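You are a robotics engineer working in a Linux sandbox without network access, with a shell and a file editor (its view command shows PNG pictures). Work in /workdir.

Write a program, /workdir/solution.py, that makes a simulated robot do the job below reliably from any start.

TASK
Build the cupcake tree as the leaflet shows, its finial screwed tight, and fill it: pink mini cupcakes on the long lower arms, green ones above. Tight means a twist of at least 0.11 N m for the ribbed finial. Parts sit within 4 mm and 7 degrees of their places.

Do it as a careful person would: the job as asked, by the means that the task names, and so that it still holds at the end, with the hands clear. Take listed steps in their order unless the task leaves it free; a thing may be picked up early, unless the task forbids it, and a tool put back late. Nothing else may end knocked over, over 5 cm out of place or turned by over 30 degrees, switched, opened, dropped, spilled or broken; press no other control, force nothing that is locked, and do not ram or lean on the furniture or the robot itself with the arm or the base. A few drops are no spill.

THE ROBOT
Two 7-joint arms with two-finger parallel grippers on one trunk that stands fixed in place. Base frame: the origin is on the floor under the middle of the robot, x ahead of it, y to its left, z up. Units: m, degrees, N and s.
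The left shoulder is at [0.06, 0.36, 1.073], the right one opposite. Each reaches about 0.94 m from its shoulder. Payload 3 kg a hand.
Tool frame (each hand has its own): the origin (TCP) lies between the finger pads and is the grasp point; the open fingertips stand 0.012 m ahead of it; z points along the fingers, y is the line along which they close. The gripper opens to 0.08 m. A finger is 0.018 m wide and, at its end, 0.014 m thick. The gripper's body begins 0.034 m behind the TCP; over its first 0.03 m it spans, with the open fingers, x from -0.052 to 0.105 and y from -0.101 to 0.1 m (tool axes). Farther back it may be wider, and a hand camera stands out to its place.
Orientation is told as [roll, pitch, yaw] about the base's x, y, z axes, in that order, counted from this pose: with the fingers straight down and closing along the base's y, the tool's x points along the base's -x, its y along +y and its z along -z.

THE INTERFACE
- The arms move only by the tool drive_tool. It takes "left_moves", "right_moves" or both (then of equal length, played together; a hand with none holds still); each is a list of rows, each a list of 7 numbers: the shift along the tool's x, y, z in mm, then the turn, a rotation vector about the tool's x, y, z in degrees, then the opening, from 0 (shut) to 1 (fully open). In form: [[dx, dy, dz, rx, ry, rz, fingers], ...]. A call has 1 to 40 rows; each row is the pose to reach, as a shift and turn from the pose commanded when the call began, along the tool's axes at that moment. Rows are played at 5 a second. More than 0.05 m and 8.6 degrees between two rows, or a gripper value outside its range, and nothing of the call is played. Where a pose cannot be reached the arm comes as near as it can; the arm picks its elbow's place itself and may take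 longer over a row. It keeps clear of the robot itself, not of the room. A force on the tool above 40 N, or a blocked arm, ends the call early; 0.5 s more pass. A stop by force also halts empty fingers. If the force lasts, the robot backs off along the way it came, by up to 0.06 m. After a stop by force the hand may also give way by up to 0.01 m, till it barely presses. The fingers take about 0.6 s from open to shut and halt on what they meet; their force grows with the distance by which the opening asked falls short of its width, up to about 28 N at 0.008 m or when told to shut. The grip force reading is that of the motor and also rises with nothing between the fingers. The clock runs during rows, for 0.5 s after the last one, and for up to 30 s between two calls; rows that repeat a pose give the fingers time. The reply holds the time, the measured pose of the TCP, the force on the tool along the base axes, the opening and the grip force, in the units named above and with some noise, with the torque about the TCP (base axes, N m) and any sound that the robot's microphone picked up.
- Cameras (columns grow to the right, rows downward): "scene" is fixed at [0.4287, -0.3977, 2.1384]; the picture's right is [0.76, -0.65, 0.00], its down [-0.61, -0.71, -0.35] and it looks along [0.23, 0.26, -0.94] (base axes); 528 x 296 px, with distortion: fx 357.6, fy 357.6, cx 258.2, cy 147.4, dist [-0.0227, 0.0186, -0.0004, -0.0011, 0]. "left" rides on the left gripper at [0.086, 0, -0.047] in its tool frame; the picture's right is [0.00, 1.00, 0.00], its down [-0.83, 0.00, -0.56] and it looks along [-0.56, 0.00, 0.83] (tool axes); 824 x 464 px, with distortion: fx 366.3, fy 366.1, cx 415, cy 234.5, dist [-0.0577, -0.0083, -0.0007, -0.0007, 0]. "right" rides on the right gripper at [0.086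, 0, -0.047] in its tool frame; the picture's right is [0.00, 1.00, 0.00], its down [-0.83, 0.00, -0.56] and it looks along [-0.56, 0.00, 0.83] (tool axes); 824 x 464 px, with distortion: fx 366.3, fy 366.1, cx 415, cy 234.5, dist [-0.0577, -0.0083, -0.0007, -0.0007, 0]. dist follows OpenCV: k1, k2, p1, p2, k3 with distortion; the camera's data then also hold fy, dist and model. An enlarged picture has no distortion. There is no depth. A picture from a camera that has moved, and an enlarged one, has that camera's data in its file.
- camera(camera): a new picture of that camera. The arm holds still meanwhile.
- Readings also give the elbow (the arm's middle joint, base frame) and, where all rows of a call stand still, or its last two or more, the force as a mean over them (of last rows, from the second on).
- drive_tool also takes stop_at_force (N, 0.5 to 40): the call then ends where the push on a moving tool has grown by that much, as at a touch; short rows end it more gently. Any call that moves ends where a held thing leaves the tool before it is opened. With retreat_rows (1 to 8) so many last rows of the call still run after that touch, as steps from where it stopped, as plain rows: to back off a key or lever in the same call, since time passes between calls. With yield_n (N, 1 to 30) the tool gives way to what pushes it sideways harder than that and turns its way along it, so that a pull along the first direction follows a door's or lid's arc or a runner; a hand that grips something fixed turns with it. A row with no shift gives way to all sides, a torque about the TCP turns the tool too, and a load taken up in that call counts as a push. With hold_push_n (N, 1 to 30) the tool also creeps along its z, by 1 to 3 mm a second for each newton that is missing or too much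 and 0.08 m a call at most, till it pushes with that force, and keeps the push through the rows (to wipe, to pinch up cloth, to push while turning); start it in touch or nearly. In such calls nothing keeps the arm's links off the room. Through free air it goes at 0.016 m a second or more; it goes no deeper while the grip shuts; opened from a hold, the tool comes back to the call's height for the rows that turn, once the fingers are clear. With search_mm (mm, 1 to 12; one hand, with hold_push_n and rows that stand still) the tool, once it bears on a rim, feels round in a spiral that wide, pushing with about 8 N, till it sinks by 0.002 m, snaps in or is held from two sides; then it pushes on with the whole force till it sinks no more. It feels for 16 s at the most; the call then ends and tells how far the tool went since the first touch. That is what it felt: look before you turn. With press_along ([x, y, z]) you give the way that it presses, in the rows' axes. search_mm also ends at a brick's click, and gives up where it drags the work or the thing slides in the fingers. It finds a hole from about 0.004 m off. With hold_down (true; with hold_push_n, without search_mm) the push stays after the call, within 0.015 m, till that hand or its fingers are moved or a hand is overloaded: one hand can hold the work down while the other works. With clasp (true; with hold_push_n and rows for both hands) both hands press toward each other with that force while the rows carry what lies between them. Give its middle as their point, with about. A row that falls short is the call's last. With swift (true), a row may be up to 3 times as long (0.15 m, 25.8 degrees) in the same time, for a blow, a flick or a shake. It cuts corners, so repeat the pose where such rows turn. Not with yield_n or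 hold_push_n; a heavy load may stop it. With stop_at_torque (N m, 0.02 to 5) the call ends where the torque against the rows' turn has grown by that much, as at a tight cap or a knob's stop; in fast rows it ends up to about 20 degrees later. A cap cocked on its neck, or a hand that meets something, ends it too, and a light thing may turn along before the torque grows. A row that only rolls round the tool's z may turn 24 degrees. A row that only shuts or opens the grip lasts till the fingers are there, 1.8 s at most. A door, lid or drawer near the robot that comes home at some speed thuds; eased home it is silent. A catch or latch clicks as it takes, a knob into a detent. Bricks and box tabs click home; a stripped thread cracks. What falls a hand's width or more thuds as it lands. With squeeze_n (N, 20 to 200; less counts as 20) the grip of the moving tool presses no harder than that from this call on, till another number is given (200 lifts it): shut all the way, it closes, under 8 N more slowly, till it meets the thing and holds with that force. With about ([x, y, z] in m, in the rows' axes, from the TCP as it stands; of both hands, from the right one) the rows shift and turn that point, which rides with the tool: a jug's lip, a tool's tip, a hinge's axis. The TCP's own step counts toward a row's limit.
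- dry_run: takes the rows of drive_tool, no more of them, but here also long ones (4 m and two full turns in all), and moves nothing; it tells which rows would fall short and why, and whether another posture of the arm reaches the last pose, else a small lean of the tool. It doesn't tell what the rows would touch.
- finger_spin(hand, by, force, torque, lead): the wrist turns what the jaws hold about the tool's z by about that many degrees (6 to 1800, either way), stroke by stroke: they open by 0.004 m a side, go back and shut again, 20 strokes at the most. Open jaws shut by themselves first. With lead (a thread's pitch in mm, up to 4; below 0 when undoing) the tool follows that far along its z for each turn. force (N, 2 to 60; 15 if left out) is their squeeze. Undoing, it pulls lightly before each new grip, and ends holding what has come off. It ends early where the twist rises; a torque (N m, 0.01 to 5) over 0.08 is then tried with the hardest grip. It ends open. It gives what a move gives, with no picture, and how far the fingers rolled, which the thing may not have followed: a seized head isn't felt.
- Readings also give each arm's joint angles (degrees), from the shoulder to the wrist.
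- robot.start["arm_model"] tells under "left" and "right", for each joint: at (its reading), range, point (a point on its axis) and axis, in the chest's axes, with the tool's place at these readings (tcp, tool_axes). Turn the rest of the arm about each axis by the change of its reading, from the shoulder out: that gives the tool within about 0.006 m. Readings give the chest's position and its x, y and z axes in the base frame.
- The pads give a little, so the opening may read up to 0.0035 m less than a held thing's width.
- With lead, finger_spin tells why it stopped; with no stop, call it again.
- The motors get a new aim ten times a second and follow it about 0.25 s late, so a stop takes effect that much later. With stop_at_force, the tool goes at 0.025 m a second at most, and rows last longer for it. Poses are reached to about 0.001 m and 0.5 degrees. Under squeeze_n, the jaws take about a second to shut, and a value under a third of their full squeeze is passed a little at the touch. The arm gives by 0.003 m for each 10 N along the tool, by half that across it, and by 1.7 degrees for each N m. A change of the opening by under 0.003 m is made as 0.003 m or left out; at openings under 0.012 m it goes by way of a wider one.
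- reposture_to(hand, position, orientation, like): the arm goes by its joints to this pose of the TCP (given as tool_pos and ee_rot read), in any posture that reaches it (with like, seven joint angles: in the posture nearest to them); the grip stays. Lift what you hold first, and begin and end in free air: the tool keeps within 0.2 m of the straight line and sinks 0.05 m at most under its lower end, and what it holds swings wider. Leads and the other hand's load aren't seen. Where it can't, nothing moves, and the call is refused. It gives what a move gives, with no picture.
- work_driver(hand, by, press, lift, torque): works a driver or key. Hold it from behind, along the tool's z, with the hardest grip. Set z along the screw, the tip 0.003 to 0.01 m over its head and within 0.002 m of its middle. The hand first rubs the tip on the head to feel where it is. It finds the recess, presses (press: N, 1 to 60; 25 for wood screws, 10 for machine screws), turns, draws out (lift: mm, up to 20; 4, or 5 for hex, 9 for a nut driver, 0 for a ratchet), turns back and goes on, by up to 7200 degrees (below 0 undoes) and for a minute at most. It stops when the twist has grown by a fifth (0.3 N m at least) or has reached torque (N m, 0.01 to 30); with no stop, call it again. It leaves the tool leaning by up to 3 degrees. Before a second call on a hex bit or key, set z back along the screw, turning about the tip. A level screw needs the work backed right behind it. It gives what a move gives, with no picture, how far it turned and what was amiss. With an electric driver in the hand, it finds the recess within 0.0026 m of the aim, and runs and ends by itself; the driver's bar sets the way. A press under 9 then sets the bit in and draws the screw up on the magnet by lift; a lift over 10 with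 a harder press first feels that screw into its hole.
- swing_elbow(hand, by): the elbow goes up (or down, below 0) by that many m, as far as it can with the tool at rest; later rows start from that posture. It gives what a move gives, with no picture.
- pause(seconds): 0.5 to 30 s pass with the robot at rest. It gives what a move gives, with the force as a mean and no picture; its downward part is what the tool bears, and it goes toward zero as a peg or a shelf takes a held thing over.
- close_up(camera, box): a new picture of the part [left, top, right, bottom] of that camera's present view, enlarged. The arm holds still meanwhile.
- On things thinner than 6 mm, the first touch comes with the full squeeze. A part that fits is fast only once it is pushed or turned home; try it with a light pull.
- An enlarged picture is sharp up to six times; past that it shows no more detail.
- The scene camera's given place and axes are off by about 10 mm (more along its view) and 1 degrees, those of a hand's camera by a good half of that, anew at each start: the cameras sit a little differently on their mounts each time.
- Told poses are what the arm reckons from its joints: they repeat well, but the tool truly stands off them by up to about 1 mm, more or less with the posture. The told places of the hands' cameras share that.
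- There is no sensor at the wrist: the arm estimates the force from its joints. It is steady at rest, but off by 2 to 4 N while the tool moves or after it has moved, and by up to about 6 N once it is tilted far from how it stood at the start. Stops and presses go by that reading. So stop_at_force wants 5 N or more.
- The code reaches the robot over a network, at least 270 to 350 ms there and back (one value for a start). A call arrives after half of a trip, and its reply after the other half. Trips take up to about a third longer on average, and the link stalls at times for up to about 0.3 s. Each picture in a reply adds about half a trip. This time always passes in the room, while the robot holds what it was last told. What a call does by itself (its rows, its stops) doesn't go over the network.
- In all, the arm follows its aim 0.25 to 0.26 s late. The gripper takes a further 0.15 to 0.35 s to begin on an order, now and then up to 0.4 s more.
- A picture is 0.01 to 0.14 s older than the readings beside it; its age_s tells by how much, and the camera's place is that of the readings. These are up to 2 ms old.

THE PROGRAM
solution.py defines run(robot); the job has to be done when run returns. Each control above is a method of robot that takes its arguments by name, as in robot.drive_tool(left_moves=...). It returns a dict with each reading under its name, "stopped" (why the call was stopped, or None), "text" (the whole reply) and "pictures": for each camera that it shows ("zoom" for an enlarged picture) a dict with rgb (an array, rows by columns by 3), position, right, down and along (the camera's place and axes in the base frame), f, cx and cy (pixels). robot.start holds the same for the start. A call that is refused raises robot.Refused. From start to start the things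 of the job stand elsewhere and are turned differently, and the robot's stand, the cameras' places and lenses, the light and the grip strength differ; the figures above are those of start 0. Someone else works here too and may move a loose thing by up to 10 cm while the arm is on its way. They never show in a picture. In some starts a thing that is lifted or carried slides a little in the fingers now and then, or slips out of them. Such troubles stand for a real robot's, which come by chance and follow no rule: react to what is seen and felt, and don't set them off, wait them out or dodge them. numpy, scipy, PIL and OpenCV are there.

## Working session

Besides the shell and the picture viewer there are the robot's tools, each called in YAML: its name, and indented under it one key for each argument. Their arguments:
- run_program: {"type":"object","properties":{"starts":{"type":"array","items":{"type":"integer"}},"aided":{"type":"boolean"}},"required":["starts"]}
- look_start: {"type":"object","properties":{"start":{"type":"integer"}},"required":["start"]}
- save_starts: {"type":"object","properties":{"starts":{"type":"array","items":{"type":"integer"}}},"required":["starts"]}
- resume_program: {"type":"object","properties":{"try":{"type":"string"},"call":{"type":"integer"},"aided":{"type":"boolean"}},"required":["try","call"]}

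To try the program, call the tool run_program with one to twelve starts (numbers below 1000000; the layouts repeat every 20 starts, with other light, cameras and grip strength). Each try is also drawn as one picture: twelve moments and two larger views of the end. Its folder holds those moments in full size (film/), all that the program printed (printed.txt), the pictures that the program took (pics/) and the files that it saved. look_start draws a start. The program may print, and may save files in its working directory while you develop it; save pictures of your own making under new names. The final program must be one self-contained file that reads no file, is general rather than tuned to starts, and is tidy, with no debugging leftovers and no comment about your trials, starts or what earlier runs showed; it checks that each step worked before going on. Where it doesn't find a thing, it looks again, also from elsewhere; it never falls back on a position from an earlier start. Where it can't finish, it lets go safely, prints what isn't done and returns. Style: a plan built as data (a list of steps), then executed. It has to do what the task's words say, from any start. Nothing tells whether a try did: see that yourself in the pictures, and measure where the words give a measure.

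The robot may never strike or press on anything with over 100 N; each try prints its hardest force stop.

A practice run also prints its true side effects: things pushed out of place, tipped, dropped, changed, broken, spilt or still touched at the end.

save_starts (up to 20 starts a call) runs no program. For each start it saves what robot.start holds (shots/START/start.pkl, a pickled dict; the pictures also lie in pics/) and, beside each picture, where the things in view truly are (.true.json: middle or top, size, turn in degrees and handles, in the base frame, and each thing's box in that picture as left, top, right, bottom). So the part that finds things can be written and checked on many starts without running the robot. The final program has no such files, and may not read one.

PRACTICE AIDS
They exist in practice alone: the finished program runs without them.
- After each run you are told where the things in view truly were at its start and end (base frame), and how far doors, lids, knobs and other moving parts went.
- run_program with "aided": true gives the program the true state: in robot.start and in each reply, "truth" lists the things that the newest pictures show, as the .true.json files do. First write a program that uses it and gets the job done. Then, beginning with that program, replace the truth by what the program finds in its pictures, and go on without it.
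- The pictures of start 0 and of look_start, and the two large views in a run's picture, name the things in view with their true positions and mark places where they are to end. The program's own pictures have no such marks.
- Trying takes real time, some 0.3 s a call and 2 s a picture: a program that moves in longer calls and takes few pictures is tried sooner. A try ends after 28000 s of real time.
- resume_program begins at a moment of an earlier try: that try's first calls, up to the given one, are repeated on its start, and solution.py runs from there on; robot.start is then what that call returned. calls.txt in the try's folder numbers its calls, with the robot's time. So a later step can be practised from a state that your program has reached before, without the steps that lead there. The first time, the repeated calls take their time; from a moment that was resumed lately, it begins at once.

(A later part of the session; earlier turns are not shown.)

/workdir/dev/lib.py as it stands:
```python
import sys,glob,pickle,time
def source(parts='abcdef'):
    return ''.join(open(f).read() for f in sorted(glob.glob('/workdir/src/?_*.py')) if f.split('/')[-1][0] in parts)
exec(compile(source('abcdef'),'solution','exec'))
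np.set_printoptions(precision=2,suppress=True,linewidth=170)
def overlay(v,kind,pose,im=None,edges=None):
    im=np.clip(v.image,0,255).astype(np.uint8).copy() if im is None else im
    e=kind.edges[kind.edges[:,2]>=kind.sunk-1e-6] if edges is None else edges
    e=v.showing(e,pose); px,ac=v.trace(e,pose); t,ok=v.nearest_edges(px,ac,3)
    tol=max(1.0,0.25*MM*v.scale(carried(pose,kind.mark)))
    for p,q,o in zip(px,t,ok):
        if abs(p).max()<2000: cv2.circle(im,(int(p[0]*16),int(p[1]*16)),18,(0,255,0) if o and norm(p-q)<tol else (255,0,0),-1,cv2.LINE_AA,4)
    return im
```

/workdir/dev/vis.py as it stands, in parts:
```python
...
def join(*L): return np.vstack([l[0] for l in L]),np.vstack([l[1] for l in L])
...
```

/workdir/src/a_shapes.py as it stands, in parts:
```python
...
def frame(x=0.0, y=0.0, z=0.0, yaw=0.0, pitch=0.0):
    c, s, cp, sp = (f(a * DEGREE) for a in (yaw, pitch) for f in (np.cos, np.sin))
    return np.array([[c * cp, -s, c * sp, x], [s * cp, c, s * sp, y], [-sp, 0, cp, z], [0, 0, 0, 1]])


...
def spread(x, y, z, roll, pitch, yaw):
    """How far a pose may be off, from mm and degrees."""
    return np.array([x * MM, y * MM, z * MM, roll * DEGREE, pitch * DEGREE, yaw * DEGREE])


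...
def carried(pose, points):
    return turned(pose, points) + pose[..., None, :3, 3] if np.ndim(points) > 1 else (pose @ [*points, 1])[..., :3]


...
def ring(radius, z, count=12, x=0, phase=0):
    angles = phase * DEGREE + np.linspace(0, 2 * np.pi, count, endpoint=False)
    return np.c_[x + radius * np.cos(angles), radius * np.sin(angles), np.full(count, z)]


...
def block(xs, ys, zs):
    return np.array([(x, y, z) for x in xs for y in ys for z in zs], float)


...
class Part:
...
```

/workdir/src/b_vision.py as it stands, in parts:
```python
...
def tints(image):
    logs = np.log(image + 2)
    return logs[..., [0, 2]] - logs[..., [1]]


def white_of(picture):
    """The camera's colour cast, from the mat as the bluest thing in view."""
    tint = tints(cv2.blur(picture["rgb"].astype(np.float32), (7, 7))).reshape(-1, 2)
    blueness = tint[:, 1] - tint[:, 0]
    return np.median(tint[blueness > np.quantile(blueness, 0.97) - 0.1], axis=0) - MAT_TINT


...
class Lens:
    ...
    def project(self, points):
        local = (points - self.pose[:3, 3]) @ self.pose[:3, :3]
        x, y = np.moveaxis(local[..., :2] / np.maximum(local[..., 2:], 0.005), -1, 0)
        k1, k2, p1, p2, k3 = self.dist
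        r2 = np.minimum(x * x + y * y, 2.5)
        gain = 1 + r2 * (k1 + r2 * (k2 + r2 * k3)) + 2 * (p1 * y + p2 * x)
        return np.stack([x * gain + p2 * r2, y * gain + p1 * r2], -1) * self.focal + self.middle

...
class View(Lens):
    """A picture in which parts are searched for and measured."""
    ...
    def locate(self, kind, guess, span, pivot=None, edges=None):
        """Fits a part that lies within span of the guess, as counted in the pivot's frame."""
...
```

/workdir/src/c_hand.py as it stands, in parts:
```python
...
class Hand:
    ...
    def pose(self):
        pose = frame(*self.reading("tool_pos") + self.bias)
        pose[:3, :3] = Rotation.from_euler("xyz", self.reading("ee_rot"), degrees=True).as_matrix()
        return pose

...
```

run_program:
  starts: [2,3,4,5,6,7,8,9]
  aided: true

```text
start 2: the program ran to its end; ended at 10 s after 7 calls; force stops 0; side effects: none; picture: runs/012_start2/film.png
truly, at the start (base frame, m): cupcake tree foot middle [0.795, -0.05, 0.77], turned -60.0 degrees; six-sided post middle [0.855, -0.21, 0.858], turned -90.0 degrees; arm hub middle [0.655, -0.19, 0.79], turned -90.0 degrees; long cup arm middle [0.71, 0.322, 0.778], turned 0.0 degrees; pink mini cupcake middle [0.655, -0.272, 0.774], turned -90.0 degrees; long cup arm middle [0.71, 0.214, 0.778], turned 0.0 degrees; pink mini cupcake middle [0.655, -0.347, 0.774], turned -90.0 degrees; long cup arm middle [0.71, 0.106, 0.778], turned 0.0 degrees; pink mini cupcake middle [0.655, -0.422, 0.774], turned -90.0 degrees; arm hub middle [0.743, -0.19, 0.79], turned -90.0 degrees; short cup arm middle [0.69, 0.268, 0.778], turned 0.0 degrees; green mini cupcake middle [0.73, -0.272, 0.774], turned -90.0 degrees; short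 cup arm middle [0.69, 0.16, 0.778], turned 0.0 degrees; green mini cupcake middle [0.73, -0.347, 0.774], turned -90.0 degrees; short cup arm middle [0.69, 0.052, 0.778], turned 0.0 degrees; green mini cupcake middle [0.73, -0.422, 0.774], turned -90.0 degrees
truly, at the end (base frame, m): cupcake tree foot middle [0.795, -0.05, 0.77], turned -60.0 degrees; six-sided post middle [0.855, -0.21, 0.858], turned -90.0 degrees; arm hub middle [0.655, -0.19, 0.79], turned -90.0 degrees; long cup arm middle [0.71, 0.322, 0.778], turned 0.0 degrees; pink mini cupcake middle [0.655, -0.272, 0.774], turned -90.0 degrees; long cup arm middle [0.71, 0.214, 0.778], turned 0.0 degrees; pink mini cupcake middle [0.655, -0.347, 0.774], turned -90.0 degrees; long cup arm middle [0.71, 0.106, 0.778], turned 0.0 degrees; pink mini cupcake middle [0.655, -0.422, 0.774], turned -90.0 degrees; arm hub middle [0.743, -0.19, 0.79], turned -90.0 degrees; short cup arm middle [0.69, 0.268, 0.778], turned 0.0 degrees; green mini cupcake middle [0.73, -0.272, 0.774], turned -90.0 degrees; short cup arm middle [0.69, 0.16, 0.778], turned 0.0 degrees; green mini cupcake middle [0.73, -0.347, 0.774], turned -90.0 degrees; short cup arm middle [0.69, 0.052, 0.778], turned 0.0 degrees; green mini cupcake middle [0.73, -0.422, 0.774], turned -90.0 degrees
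left [ 0.  0. -0.] [  0.  -32.6 -13.  149.3  -7.8  62.9  -7.5] -14.007384428737453
right [-0.  0. -0.] [ 0.5 21.4  3.6 91.8 -0.7 78.7  4.1] 3.6830144023880678

start 3: the program ran to its end; ended at 9 s after 7 calls; force stops 0; side effects: none; picture: runs/012_start3/film.png
truly, at the start (base frame, m): cupcake tree foot middle [0.795, -0.05, 0.77], turned -60.0 degrees; six-sided post middle [0.855, -0.21, 0.858], turned -90.0 degrees; arm hub middle [0.655, -0.19, 0.79], turned -90.0 degrees; long cup arm middle [0.71, 0.322, 0.778], turned 0.0 degrees; pink mini cupcake middle [0.655, -0.272, 0.774], turned -90.0 degrees; long cup arm middle [0.71, 0.214, 0.778], turned 0.0 degrees; pink mini cupcake middle [0.655, -0.347, 0.774], turned -90.0 degrees; long cup arm middle [0.71, 0.106, 0.778], turned 0.0 degrees; pink mini cupcake middle [0.655, -0.422, 0.774], turned -90.0 degrees; arm hub middle [0.743, -0.19, 0.79], turned -90.0 degrees; short cup arm middle [0.69, 0.268, 0.778], turned 0.0 degrees; green mini cupcake middle [0.73, -0.272, 0.774], turned -90.0 degrees; short cup arm middle [0.69, 0.16, 0.778], turned 0.0 degrees; green mini cupcake middle [0.73, -0.347, 0.774], turned -90.0 degrees; short cup arm middle [0.69, 0.052, 0.778], turned 0.0 degrees; green mini cupcake middle [0.73, -0.422, 0.774], turned -90.0 degrees
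truly, at the end (base frame, m): cupcake tree foot middle [0.795, -0.05, 0.77], turned -60.0 degrees; six-sided post middle [0.855, -0.21, 0.858], turned -90.0 degrees; arm hub middle [0.655, -0.19, 0.79], turned -90.0 degrees; long cup arm middle [0.71, 0.322, 0.778], turned 0.0 degrees; pink mini cupcake middle [0.655, -0.272, 0.774], turned -90.0 degrees; long cup arm middle [0.71, 0.214, 0.778], turned 0.0 degrees; pink mini cupcake middle [0.655, -0.347, 0.774], turned -90.0 degrees; long cup arm middle [0.71, 0.106, 0.778], turned 0.0 degrees; pink mini cupcake middle [0.655, -0.422, 0.774], turned -90.0 degrees; arm hub middle [0.743, -0.19, 0.79], turned -90.0 degrees; short cup arm middle [0.69, 0.268, 0.778], turned 0.0 degrees; green mini cupcake middle [0.73, -0.272, 0.774], turned -90.0 degrees; short cup arm middle [0.69, 0.16, 0.778], turned 0.0 degrees; green mini cupcake middle [0.73, -0.347, 0.774], turned -90.0 degrees; short cup arm middle [0.69, 0.052, 0.778], turned 0.0 degrees; green mini cupcake middle [0.73, -0.422, 0.774], turned -90.0 degrees
left [0. 0. 0.] [  6.  -33.3 -18.6 149.3 -11.   63.2  -4.8] -14.216981769646225
right [0. 0. 0.] [ 0.1 21.7  3.9 91.6 -0.5 78.9  4.2] 3.811852583647209

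start 4: the program ran to its end; ended at 10 s after 7 calls; force stops 0; side effects: none; picture: runs/012_start4/film.png
truly, at the start (base frame, m): cupcake tree foot middle [0.795, -0.05, 0.77], turned -60.0 degrees; six-sided post middle [0.855, -0.21, 0.858], turned -90.0 degrees; arm hub middle [0.655, -0.19, 0.79], turned -90.0 degrees; long cup arm middle [0.71, 0.322, 0.778], turned 0.0 degrees; pink mini cupcake middle [0.655, -0.272, 0.774], turned -90.0 degrees; long cup arm middle [0.71, 0.214, 0.778], turned 0.0 degrees; pink mini cupcake middle [0.655, -0.347, 0.774], turned -90.0 degrees; long cup arm middle [0.71, 0.106, 0.778], turned 0.0 degrees; pink mini cupcake middle [0.655, -0.422, 0.774], turned -90.0 degrees; arm hub middle [0.743, -0.19, 0.79], turned -90.0 degrees; short cup arm middle [0.69, 0.268, 0.778], turned 0.0 degrees; green mini cupcake middle [0.73, -0.272, 0.774], turned -90.0 degrees; short cup arm middle [0.69, 0.16, 0.778], turned 0.0 degrees; green mini cupcake middle [0.73, -0.347, 0.774], turned -90.0 degrees; short cup arm middle [0.69, 0.052, 0.778], turned 0.0 degrees; green mini cupcake middle [0.73, -0.422, 0.774], turned -90.0 degrees
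truly, at the end (base frame, m): cupcake tree foot middle [0.795, -0.05, 0.77], turned -60.0 degrees; six-sided post middle [0.855, -0.21, 0.858], turned -90.0 degrees; arm hub middle [0.655, -0.19, 0.79], turned -90.0 degrees; long cup arm middle [0.71, 0.322, 0.778], turned 0.0 degrees; pink mini cupcake middle [0.655, -0.272, 0.774], turned -90.0 degrees; long cup arm middle [0.71, 0.214, 0.778], turned 0.0 degrees; pink mini cupcake middle [0.655, -0.347, 0.774], turned -90.0 degrees; long cup arm middle [0.71, 0.106, 0.778], turned 0.0 degrees; pink mini cupcake middle [0.655, -0.422, 0.774], turned -90.0 degrees; arm hub middle [0.743, -0.19, 0.79], turned -90.0 degrees; short cup arm middle [0.69, 0.268, 0.778], turned 0.0 degrees; green mini cupcake middle [0.73, -0.272, 0.774], turned -90.0 degrees; short cup arm middle [0.69, 0.16, 0.778], turned 0.0 degrees; green mini cupcake middle [0.73, -0.347, 0.774], turned -90.0 degrees; short cup arm middle [0.69, 0.052, 0.778], turned 0.0 degrees; green mini cupcake middle [0.73, -0.422, 0.774], turned -90.0 degrees
left [-0. -0. -0.] [  1.8 -32.3 -14.6 148.8  -8.9  63.   -6.8] -14.198020805798933
right [-0.  0.  0.] [-0.9 21.8  4.9 91.5 -0.9 78.9  4.3] 3.7086702947314336

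start 5: the program ran to its end; ended at 9 s after 7 calls; force stops 0; side effects: none; picture: runs/012_start5/film.png
truly, at the start (base frame, m): cupcake tree foot middle [0.795, -0.05, 0.77], turned -60.0 degrees; six-sided post middle [0.855, -0.21, 0.858], turned -90.0 degrees; arm hub middle [0.655, -0.19, 0.79], turned -90.0 degrees; long cup arm middle [0.71, 0.322, 0.778], turned 0.0 degrees; pink mini cupcake middle [0.655, -0.272, 0.774], turned -90.0 degrees; long cup arm middle [0.71, 0.214, 0.778], turned 0.0 degrees; pink mini cupcake middle [0.655, -0.347, 0.774], turned -90.0 degrees; long cup arm middle [0.71, 0.106, 0.778], turned 0.0 degrees; pink mini cupcake middle [0.655, -0.422, 0.774], turned -90.0 degrees; arm hub middle [0.743, -0.19, 0.79], turned -90.0 degrees; short cup arm middle [0.69, 0.268, 0.778], turned 0.0 degrees; green mini cupcake middle [0.73, -0.272, 0.774], turned -90.0 degrees; short cup arm middle [0.69, 0.16, 0.778], turned 0.0 degrees; green mini cupcake middle [0.73, -0.347, 0.774], turned -90.0 degrees; short cup arm middle [0.69, 0.052, 0.778], turned 0.0 degrees; green mini cupcake middle [0.73, -0.422, 0.774], turned -90.0 degrees
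truly, at the end (base frame, m): cupcake tree foot middle [0.795, -0.05, 0.77], turned -60.0 degrees; six-sided post middle [0.855, -0.21, 0.858], turned -90.0 degrees; arm hub middle [0.655, -0.19, 0.79], turned -90.0 degrees; long cup arm middle [0.71, 0.322, 0.778], turned 0.0 degrees; pink mini cupcake middle [0.655, -0.272, 0.774], turned -90.0 degrees; long cup arm middle [0.71, 0.214, 0.778], turned 0.0 degrees; pink mini cupcake middle [0.655, -0.347, 0.774], turned -90.0 degrees; long cup arm middle [0.71, 0.106, 0.778], turned 0.0 degrees; pink mini cupcake middle [0.655, -0.422, 0.774], turned -90.0 degrees; arm hub middle [0.743, -0.19, 0.79], turned -90.0 degrees; short cup arm middle [0.69, 0.268, 0.778], turned 0.0 degrees; green mini cupcake middle [0.73, -0.272, 0.774], turned -90.0 degrees; short cup arm middle [0.69, 0.16, 0.778], turned 0.0 degrees; green mini cupcake middle [0.73, -0.347, 0.774], turned -90.0 degrees; short cup arm middle [0.69, 0.052, 0.778], turned 0.0 degrees; green mini cupcake middle [0.73, -0.422, 0.774], turned -90.0 degrees
left [-0.  0. -0.] [ -1.9 -32.4 -11.3 149.4  -6.7  62.3  -8.6] -14.407827284243695
right [ 0. -0.  0.] [ 0.3 21.5  3.7 91.7 -0.5 78.7  4. ] 3.673380866354165

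start 6: the program ran to its end; ended at 9 s after 7 calls; force stops 0; side effects: none; picture: runs/012_start6/film.png
truly, at the start (base frame, m): cupcake tree foot middle [0.795, -0.05, 0.77], turned -60.0 degrees; six-sided post middle [0.855, -0.21, 0.858], turned -90.0 degrees; arm hub middle [0.655, -0.19, 0.79], turned -90.0 degrees; long cup arm middle [0.71, 0.322, 0.778], turned 0.0 degrees; pink mini cupcake middle [0.655, -0.272, 0.774], turned -90.0 degrees; long cup arm middle [0.71, 0.214, 0.778], turned 0.0 degrees; pink mini cupcake middle [0.655, -0.347, 0.774], turned -90.0 degrees; long cup arm middle [0.71, 0.106, 0.778], turned 0.0 degrees; pink mini cupcake middle [0.655, -0.422, 0.774], turned -90.0 degrees; arm hub middle [0.743, -0.19, 0.79], turned -90.0 degrees; short cup arm middle [0.69, 0.268, 0.778], turned 0.0 degrees; green mini cupcake middle [0.73, -0.272, 0.774], turned -90.0 degrees; short cup arm middle [0.69, 0.16, 0.778], turned 0.0 degrees; green mini cupcake middle [0.73, -0.347, 0.774], turned -90.0 degrees; short cup arm middle [0.69, 0.052, 0.778], turned 0.0 degrees; green mini cupcake middle [0.73, -0.422, 0.774], turned -90.0 degrees
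truly, at the end (base frame, m): cupcake tree foot middle [0.795, -0.05, 0.77], turned -60.0 degrees; six-sided post middle [0.855, -0.21, 0.858], turned -90.0 degrees; arm hub middle [0.655, -0.19, 0.79], turned -90.0 degrees; long cup arm middle [0.71, 0.322, 0.778], turned 0.0 degrees; pink mini cupcake middle [0.655, -0.272, 0.774], turned -90.0 degrees; long cup arm middle [0.71, 0.214, 0.778], turned 0.0 degrees; pink mini cupcake middle [0.655, -0.347, 0.774], turned -90.0 degrees; long cup arm middle [0.71, 0.106, 0.778], turned 0.0 degrees; pink mini cupcake middle [0.655, -0.422, 0.774], turned -90.0 degrees; arm hub middle [0.743, -0.19, 0.79], turned -90.0 degrees; short cup arm middle [0.69, 0.268, 0.778], turned 0.0 degrees; green mini cupcake middle [0.73, -0.272, 0.774], turned -90.0 degrees; short cup arm middle [0.69, 0.16, 0.778], turned 0.0 degrees; green mini cupcake middle [0.73, -0.347, 0.774], turned -90.0 degrees; short cup arm middle [0.69, 0.052, 0.778], turned 0.0 degrees; green mini cupcake middle [0.73, -0.422, 0.774], turned -90.0 degrees
left [ 0. -0. -0.] [ -3.3 -32.4 -10.2 149.5  -5.9  62.6  -9.1] -14.006666666673766
right [-0.  0. -0.] [ 2.9 21.6  0.5 91.6  0.7 78.8  3.3] 3.712692086641198

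start 7: the program ran to its end; ended at 10 s after 7 calls; force stops 0; side effects: none; picture: runs/012_start7/film.png
truly, at the start (base frame, m): cupcake tree foot middle [0.795, -0.05, 0.77], turned -60.0 degrees; six-sided post middle [0.855, -0.21, 0.858], turned -90.0 degrees; arm hub middle [0.655, -0.19, 0.79], turned -90.0 degrees; long cup arm middle [0.71, 0.322, 0.778], turned 0.0 degrees; pink mini cupcake middle [0.655, -0.272, 0.774], turned -90.0 degrees; long cup arm middle [0.71, 0.214, 0.778], turned 0.0 degrees; pink mini cupcake middle [0.655, -0.347, 0.774], turned -90.0 degrees; long cup arm middle [0.71, 0.106, 0.778], turned 0.0 degrees; pink mini cupcake middle [0.655, -0.422, 0.774], turned -90.0 degrees; arm hub middle [0.743, -0.19, 0.79], turned -90.0 degrees; short cup arm middle [0.69, 0.268, 0.778], turned 0.0 degrees; green mini cupcake middle [0.73, -0.272, 0.774], turned -90.0 degrees; short cup arm middle [0.69, 0.16, 0.778], turned 0.0 degrees; green mini cupcake middle [0.73, -0.347, 0.774], turned -90.0 degrees; short cup arm middle [0.69, 0.052, 0.778], turned 0.0 degrees; green mini cupcake middle [0.73, -0.422, 0.774], turned -90.0 degrees
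truly, at the end (base frame, m): cupcake tree foot middle [0.795, -0.05, 0.77], turned -60.0 degrees; six-sided post middle [0.855, -0.21, 0.858], turned -90.0 degrees; arm hub middle [0.655, -0.19, 0.79], turned -90.0 degrees; long cup arm middle [0.71, 0.322, 0.778], turned 0.0 degrees; pink mini cupcake middle [0.655, -0.272, 0.774], turned -90.0 degrees; long cup arm middle [0.71, 0.214, 0.778], turned 0.0 degrees; pink mini cupcake middle [0.655, -0.347, 0.774], turned -90.0 degrees; long cup arm middle [0.71, 0.106, 0.778], turned 0.0 degrees; pink mini cupcake middle [0.655, -0.422, 0.774], turned -90.0 degrees; arm hub middle [0.743, -0.19, 0.79], turned -90.0 degrees; short cup arm middle [0.69, 0.268, 0.778], turned 0.0 degrees; green mini cupcake middle [0.73, -0.272, 0.774], turned -90.0 degrees; short cup arm middle [0.69, 0.16, 0.778], turned 0.0 degrees; green mini cupcake middle [0.73, -0.347, 0.774], turned -90.0 degrees; short cup arm middle [0.69, 0.052, 0.778], turned 0.0 degrees; green mini cupcake middle [0.73, -0.422, 0.774], turned -90.0 degrees
left [-0. -0.  0.] [-24.2 -32.    9.2 149.3   5.6  62.4 -19.4] -14.422448093596415
right [ 0.  0. -0.] [ 3.6 21.7 -0.4 91.6  1.2 79.   3. ] 3.728999698284383

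start 8: the program ran to its end; ended at 9 s after 7 calls; force stops 0; side effects: none; picture: runs/012_start8/film.png
truly, at the start (base frame, m): cupcake tree foot middle [0.795, -0.05, 0.77], turned -60.0 degrees; six-sided post middle [0.855, -0.21, 0.858], turned -90.0 degrees; arm hub middle [0.655, -0.19, 0.79], turned -90.0 degrees; long cup arm middle [0.71, 0.322, 0.778], turned 0.0 degrees; pink mini cupcake middle [0.655, -0.272, 0.774], turned -90.0 degrees; long cup arm middle [0.71, 0.214, 0.778], turned 0.0 degrees; pink mini cupcake middle [0.655, -0.347, 0.774], turned -90.0 degrees; long cup arm middle [0.71, 0.106, 0.778], turned 0.0 degrees; pink mini cupcake middle [0.655, -0.422, 0.774], turned -90.0 degrees; arm hub middle [0.743, -0.19, 0.79], turned -90.0 degrees; short cup arm middle [0.69, 0.268, 0.778], turned 0.0 degrees; green mini cupcake middle [0.73, -0.272, 0.774], turned -90.0 degrees; short cup arm middle [0.69, 0.16, 0.778], turned 0.0 degrees; green mini cupcake middle [0.73, -0.347, 0.774], turned -90.0 degrees; short cup arm middle [0.69, 0.052, 0.778], turned 0.0 degrees; green mini cupcake middle [0.73, -0.422, 0.774], turned -90.0 degrees
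truly, at the end (base frame, m): cupcake tree foot middle [0.795, -0.05, 0.77], turned -60.0 degrees; six-sided post middle [0.855, -0.21, 0.858], turned -90.0 degrees; arm hub middle [0.655, -0.19, 0.79], turned -90.0 degrees; long cup arm middle [0.71, 0.322, 0.778], turned 0.0 degrees; pink mini cupcake middle [0.655, -0.272, 0.774], turned -90.0 degrees; long cup arm middle [0.71, 0.214, 0.778], turned 0.0 degrees; pink mini cupcake middle [0.655, -0.347, 0.774], turned -90.0 degrees; long cup arm middle [0.71, 0.106, 0.778], turned 0.0 degrees; pink mini cupcake middle [0.655, -0.422, 0.774], turned -90.0 degrees; arm hub middle [0.743, -0.19, 0.79], turned -90.0 degrees; short cup arm middle [0.69, 0.268, 0.778], turned 0.0 degrees; green mini cupcake middle [0.73, -0.272, 0.774], turned -90.0 degrees; short cup arm middle [0.69, 0.16, 0.778], turned 0.0 degrees; green mini cupcake middle [0.73, -0.347, 0.774], turned -90.0 degrees; short cup arm middle [0.69, 0.052, 0.778], turned 0.0 degrees; green mini cupcake middle [0.73, -0.422, 0.774], turned -90.0 degrees
left [ 0.  0. -0.] [ -0.6 -32.6 -12.6 149.4  -7.2  62.7  -7.9] -14.128047753904895
right [ 0. -0.  0.] [ 0.9 21.8  2.9 91.5 -0.2 78.8  3.9] 3.7861033635763874

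start 9: the program ran to its end; ended at 9 s after 7 calls; force stops 0; side effects: none; picture: runs/012_start9/film.png
truly, at the start (base frame, m): cupcake tree foot middle [0.795, -0.05, 0.77], turned -60.0 degrees; six-sided post middle [0.855, -0.21, 0.858], turned -90.0 degrees; arm hub middle [0.655, -0.19, 0.79], turned -90.0 degrees; long cup arm middle [0.71, 0.322, 0.778], turned 0.0 degrees; pink mini cupcake middle [0.655, -0.272, 0.774], turned -90.0 degrees; long cup arm middle [0.71, 0.214, 0.778], turned 0.0 degrees; pink mini cupcake middle [0.655, -0.347, 0.774], turned -90.0 degrees; long cup arm middle [0.71, 0.106, 0.778], turned 0.0 degrees; pink mini cupcake middle [0.655, -0.422, 0.774], turned -90.0 degrees; arm hub middle [0.743, -0.19, 0.79], turned -90.0 degrees; short cup arm middle [0.69, 0.268, 0.778], turned 0.0 degrees; green mini cupcake middle [0.73, -0.272, 0.774], turned -90.0 degrees; short cup arm middle [0.69, 0.16, 0.778], turned 0.0 degrees; green mini cupcake middle [0.73, -0.347, 0.774], turned -90.0 degrees; short cup arm middle [0.69, 0.052, 0.778], turned 0.0 degrees; green mini cupcake middle [0.73, -0.422, 0.774], turned -90.0 degrees
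truly, at the end (base frame, m): cupcake tree foot middle [0.795, -0.05, 0.77], turned -60.0 degrees; six-sided post middle [0.855, -0.21, 0.858], turned -90.0 degrees; arm hub middle [0.655, -0.19, 0.79], turned -90.0 degrees; long cup arm middle [0.71, 0.322, 0.778], turned 0.0 degrees; pink mini cupcake middle [0.655, -0.272, 0.774], turned -90.0 degrees; long cup arm middle [0.71, 0.214, 0.778], turned 0.0 degrees; pink mini cupcake middle [0.655, -0.347, 0.774], turned -90.0 degrees; long cup arm middle [0.71, 0.106, 0.778], turned 0.0 degrees; pink mini cupcake middle [0.655, -0.422, 0.774], turned -90.0 degrees; arm hub middle [0.743, -0.19, 0.79], turned -90.0 degrees; short cup arm middle [0.69, 0.268, 0.778], turned 0.0 degrees; green mini cupcake middle [0.73, -0.272, 0.774], turned -90.0 degrees; short cup arm middle [0.69, 0.16, 0.778], turned 0.0 degrees; green mini cupcake middle [0.73, -0.347, 0.774], turned -90.0 degrees; short cup arm middle [0.69, 0.052, 0.778], turned 0.0 degrees; green mini cupcake middle [0.73, -0.422, 0.774], turned -90.0 degrees
left [-0. -0.  0.] [  0.  -32.5 -13.1 149.4  -7.8  62.6  -7.4] -13.820142286307885
right [-0. -0.  0.] [-0.3 21.8  4.5 91.4 -0.8 79.1  4. ] 3.5188651651894816
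```

```bash
ls /workdir/runs
```

```text
002_start1
003_start0
004_start1
005_start1
006_start0
006_start1
007_start1
008_start1
009_start1
010_start1
011_start1
012_start2
012_start3
012_start4
012_start5
012_start6
012_start7
012_start8
012_start9
```

```bash
cd /workdir; cat dev/mont.py; cat > dev/grid.py <<'E'
import sys,cv2,numpy as np
# grid.py out cols scale files...
out,cols,sc=sys.argv[1],int(sys.argv[2]),float(sys.argv[3]); ims=[]
for f in sys.argv[4:]:
    im=cv2.imread(f); im=cv2.resize(cv2.rotate(im,cv2.ROTATE_180),(int(824*sc),int(464*sc)),interpolation=cv2.INTER_AREA)
    cv2.putText(im,'/'.join(f.split('/')[-2:])[:-4],(3,13),0,0.42,(0,0,255),1); ims.append(im)
while len(ims)%cols: ims.append(ims[0]*0)
cv2.imwrite(f'/workdir/pics/{out}.png',np.vstack([np.hstack(ims[i:i+cols]) for i in range(0,len(ims),cols)]))
E
python3 dev/grid.py m1 3 0.75 runs/012_start{2,4,5,7}/look{_left,_right,2_right}.png
```

```text
import sys
from PIL import Image, ImageDraw
def mont(files,out,cols=2,rot=True,W=824,H=464):
    rows=(len(files)+cols-1)//cols
    im=Image.new('RGB',(W*cols,H*rows))
    for i,f in enumerate(files):
        a=Image.open(f).convert('RGB')
        if rot: a=a.rotate(180)
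        a=a.resize((W,H),Image.LANCZOS)
        ImageDraw.Draw(a).text((4,4),f.split('/')[-1],fill=(255,0,0))
        im.paste(a,((i%cols)*W,(i//cols)*H))
    im.save(out)
if __name__=='__main__':
    d=sys.argv[1]; mont([f'{d}/{n}.png' for n in sys.argv[3:]],'pics/'+sys.argv[2]+'.png')
```

View /workdir/pics/m1.png

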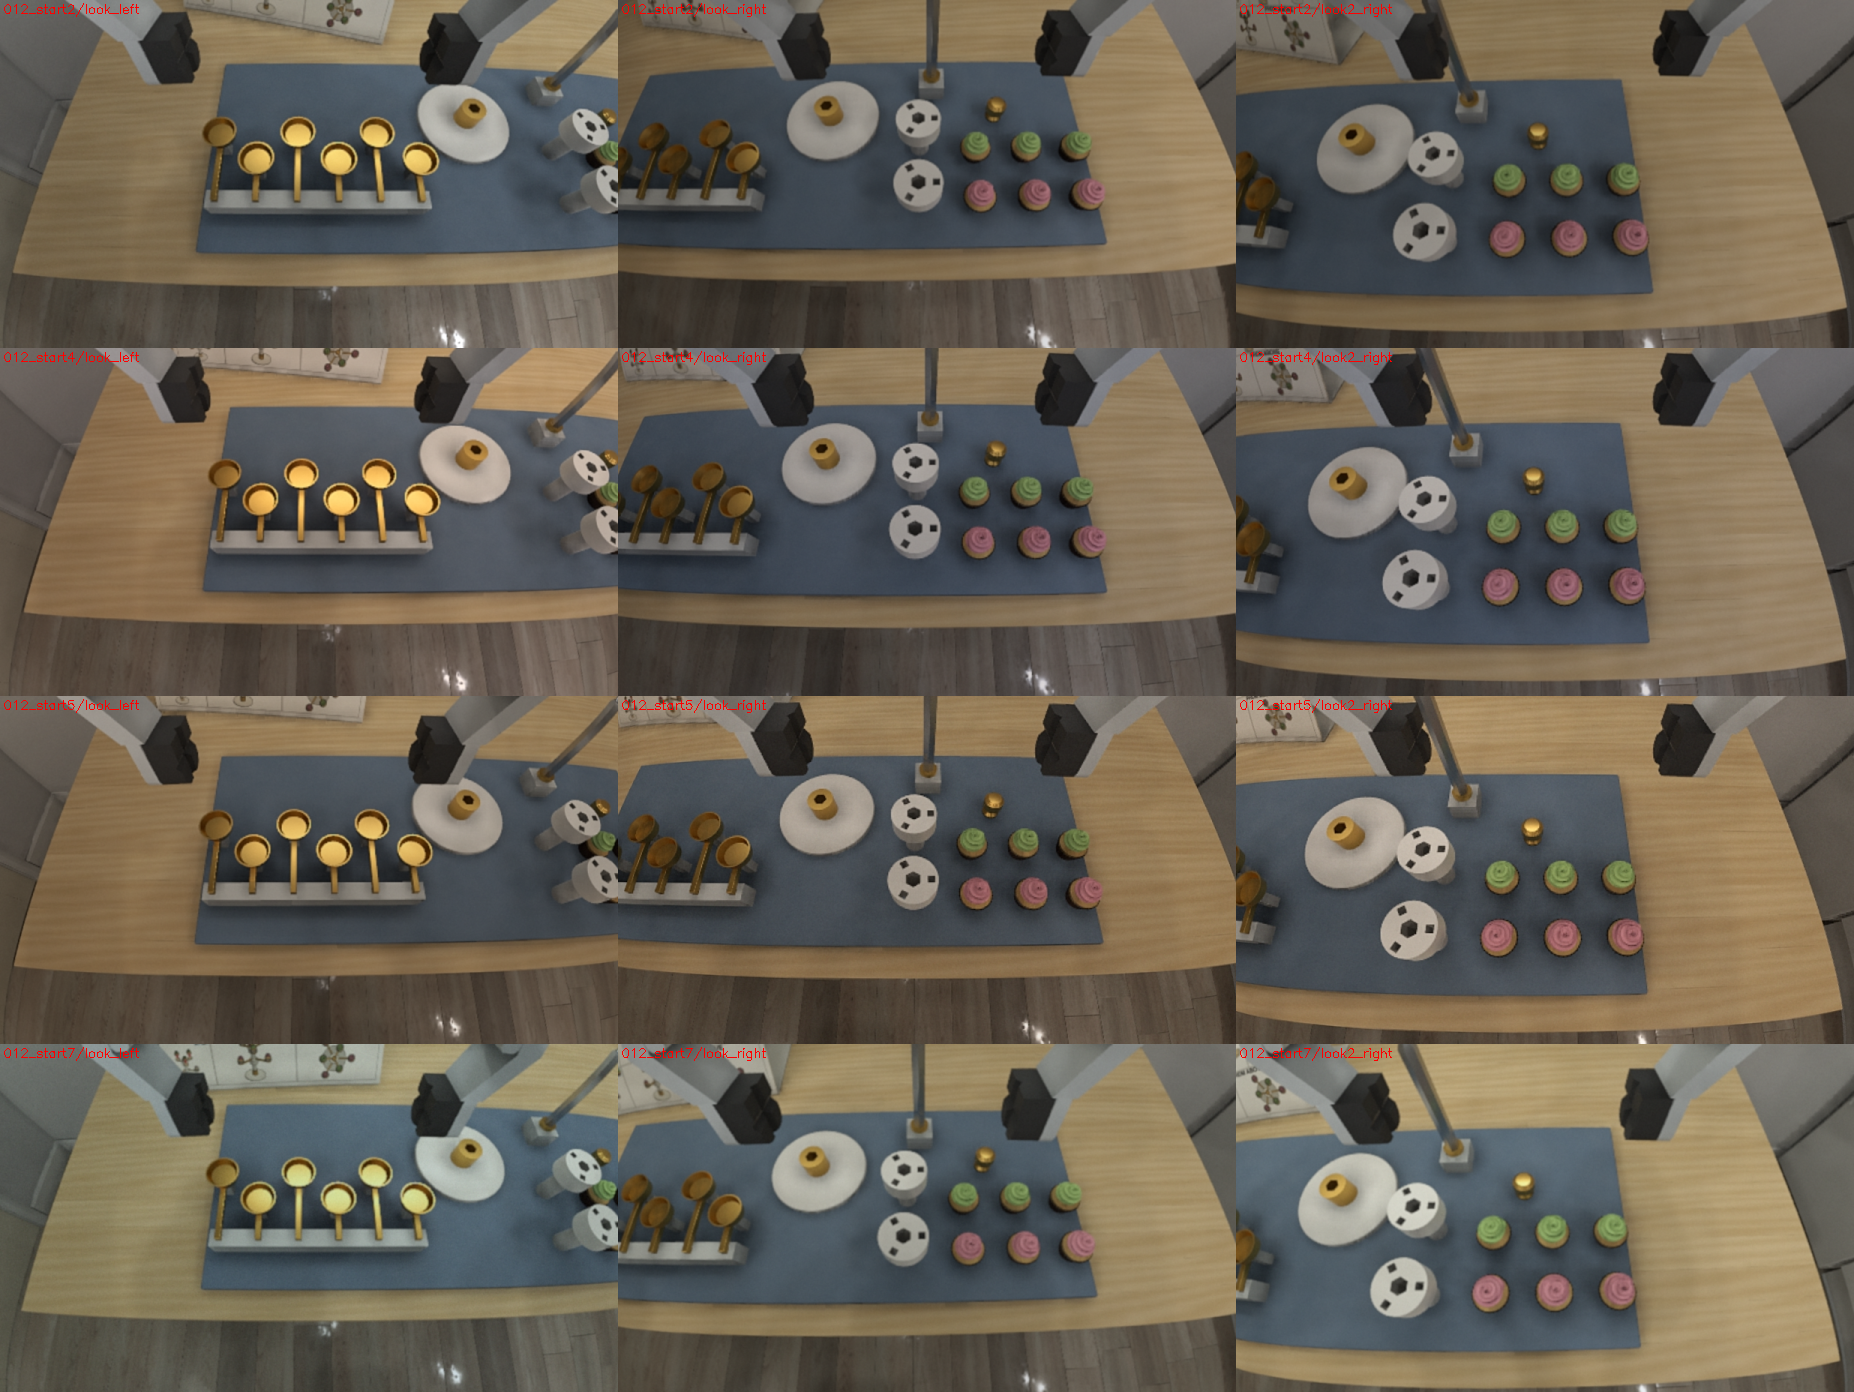

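```bash
cd /workdir/dev; cat >> lib.py <<'E'
def kit():
    P=[Part(FOOT,frame(.795,-.05,.75,0)),Part(POST,frame(.855,-.21,.754,30)),Part(HUB,frame(.655,-.19,.75,30)),Part(HUB,frame(.743,-.19,.75,30)),Part(FINIAL,frame(.8,-.31,.75))]
    for y in(-.272,-.347,-.422): P+=[Part(PINK,frame(.655,y,.75)),Part(GREEN,frame(.73,y,.75))]
    for y in(.052,.16,.268): P+=[Part(SHORT_ARM,frame(.655,y,.78)),Part(LONG_ARM,frame(.655,y+.054,.78))]
    return P
def load(f): return pickle.load(open(f,'rb'))
E
cat > t2.py <<'E'
from lib import *
K=kit()
for i in range(2,10):
  for n in('look_left','look_right'):
    p=load(f'../runs/012_start{i}/{n}.pkl'); w=white_of(p); v=View(p,np.eye(4),w); T=tints(v.image)
    f=v.locate(FOOT,K[0].pose,spread(20,20,20,1,1,30)).pose; d=f[:3,3]-K[0].pose[:3,3]
    def t(P): return np.median(v.at(T,v.project(P)),axis=0)-w
    mat=t(block(np.linspace(.6,.9,9),np.linspace(-.1,.3,9),[.75]))
    wood=t(block(np.linspace(.6,.9,9),np.linspace(.39,.45,5) if 'left' in n else np.linspace(-.5,-.56,5),[.75]))
    out=dict(w=w,mat=mat,wood=wood,pale=t(carried(f,ring(55,10,24)*MM)),boss=t(carried(f,ring(14,40,24)*MM)))
    if 'right' in n:
        for k in(K[5],K[6]): out[k.kind.name[:5]]=t(carried(k.pose,ring(5,40,24)*MM)+d)
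    else:
        for k in(K[-1],K[-3]): out['cup%d'%(k.pose[1,3]*1000)]=t(carried(k.pose,ring(5,15,24,x=90)*MM)+d)
    print(i,n[5],*(f'{k} {a:.2f},{b:.2f} ' for k,(a,b) in out.items()))
E
python3 t2.py
```

```text
2 l w 0.01,-0.04  mat -0.14,0.15  wood 0.14,-0.26  pale -0.00,0.00  boss 0.21,-0.63  cup322 0.23,-0.66  cup214 0.17,-0.61 
2 r w 0.03,-0.05  mat -0.14,0.14  wood 0.13,-0.24  pale 0.01,-0.01  boss 0.22,-0.67  pink  0.39,0.11  green -0.18,-0.46 
3 l w 0.01,-0.03  mat -0.14,0.16  wood 0.13,-0.27  pale 0.00,0.00  boss 0.19,-0.60  cup322 0.22,-0.65  cup214 0.08,-0.44 
3 r w 0.03,-0.06  mat -0.15,0.15  wood 0.13,-0.23  pale 0.00,-0.00  boss 0.20,-0.62  pink  0.39,0.11  green -0.18,-0.45 
4 l w 0.09,-0.08  mat -0.14,0.15  wood 0.14,-0.27  pale -0.00,-0.00  boss 0.21,-0.66  cup322 0.25,-0.71  cup214 0.17,-0.63 
4 r w 0.03,-0.02  mat -0.14,0.15  wood 0.13,-0.24  pale 0.01,-0.01  boss 0.23,-0.69  pink  0.42,0.11  green -0.20,-0.47 
5 l w 0.06,-0.08  mat -0.14,0.15  wood 0.14,-0.27  pale -0.00,0.00  boss 0.20,-0.60  cup322 0.23,-0.64  cup214 0.15,-0.56 
5 r w 0.06,-0.08  mat -0.14,0.15  wood 0.13,-0.27  pale -0.00,0.00  boss 0.19,-0.61  pink  0.41,0.11  green -0.20,-0.46 
6 l w 0.06,-0.10  mat -0.14,0.15  wood 0.12,-0.27  pale -0.01,0.01  boss 0.16,-0.56  cup322 0.20,-0.61  cup214 0.02,-0.47 
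6 r w 0.04,-0.07  mat -0.14,0.15  wood 0.13,-0.26  pale -0.01,0.01  boss 0.16,-0.57  pink  0.39,0.11  green -0.19,-0.44 
7 l w -0.05,-0.04  mat -0.14,0.15  wood 0.13,-0.26  pale 0.00,0.00  boss 0.20,-0.60  cup322 0.22,-0.67  cup214 0.06,-0.41 
7 r w 0.00,-0.07  mat -0.14,0.15  wood 0.13,-0.25  pale 0.00,-0.00  boss 0.20,-0.62  pink  0.39,0.11  green -0.18,-0.45 
8 l w 0.01,-0.06  mat -0.14,0.16  wood 0.13,-0.28  pale -0.00,0.01  boss 0.19,-0.58  cup322 0.21,-0.62  cup214 0.09,-0.45 
8 r w 0.01,-0.07  mat -0.14,0.15  wood 0.13,-0.24  pale 0.00,0.01  boss 0.19,-0.59  pink  0.37,0.11  green -0.18,-0.45 
9 l w 0.03,-0.04  mat -0.14,0.16  wood 0.13,-0.27  pale -0.00,0.00  boss 0.19,-0.59  cup322 0.23,-0.63  cup214 0.11,-0.51 
9 r w 0.06,-0.07  mat -0.14,0.15  wood 0.12,-0.26  pale -0.00,0.00  boss 0.19,-0.61  pink  0.39,0.11  green -0.19,-0.45 
```

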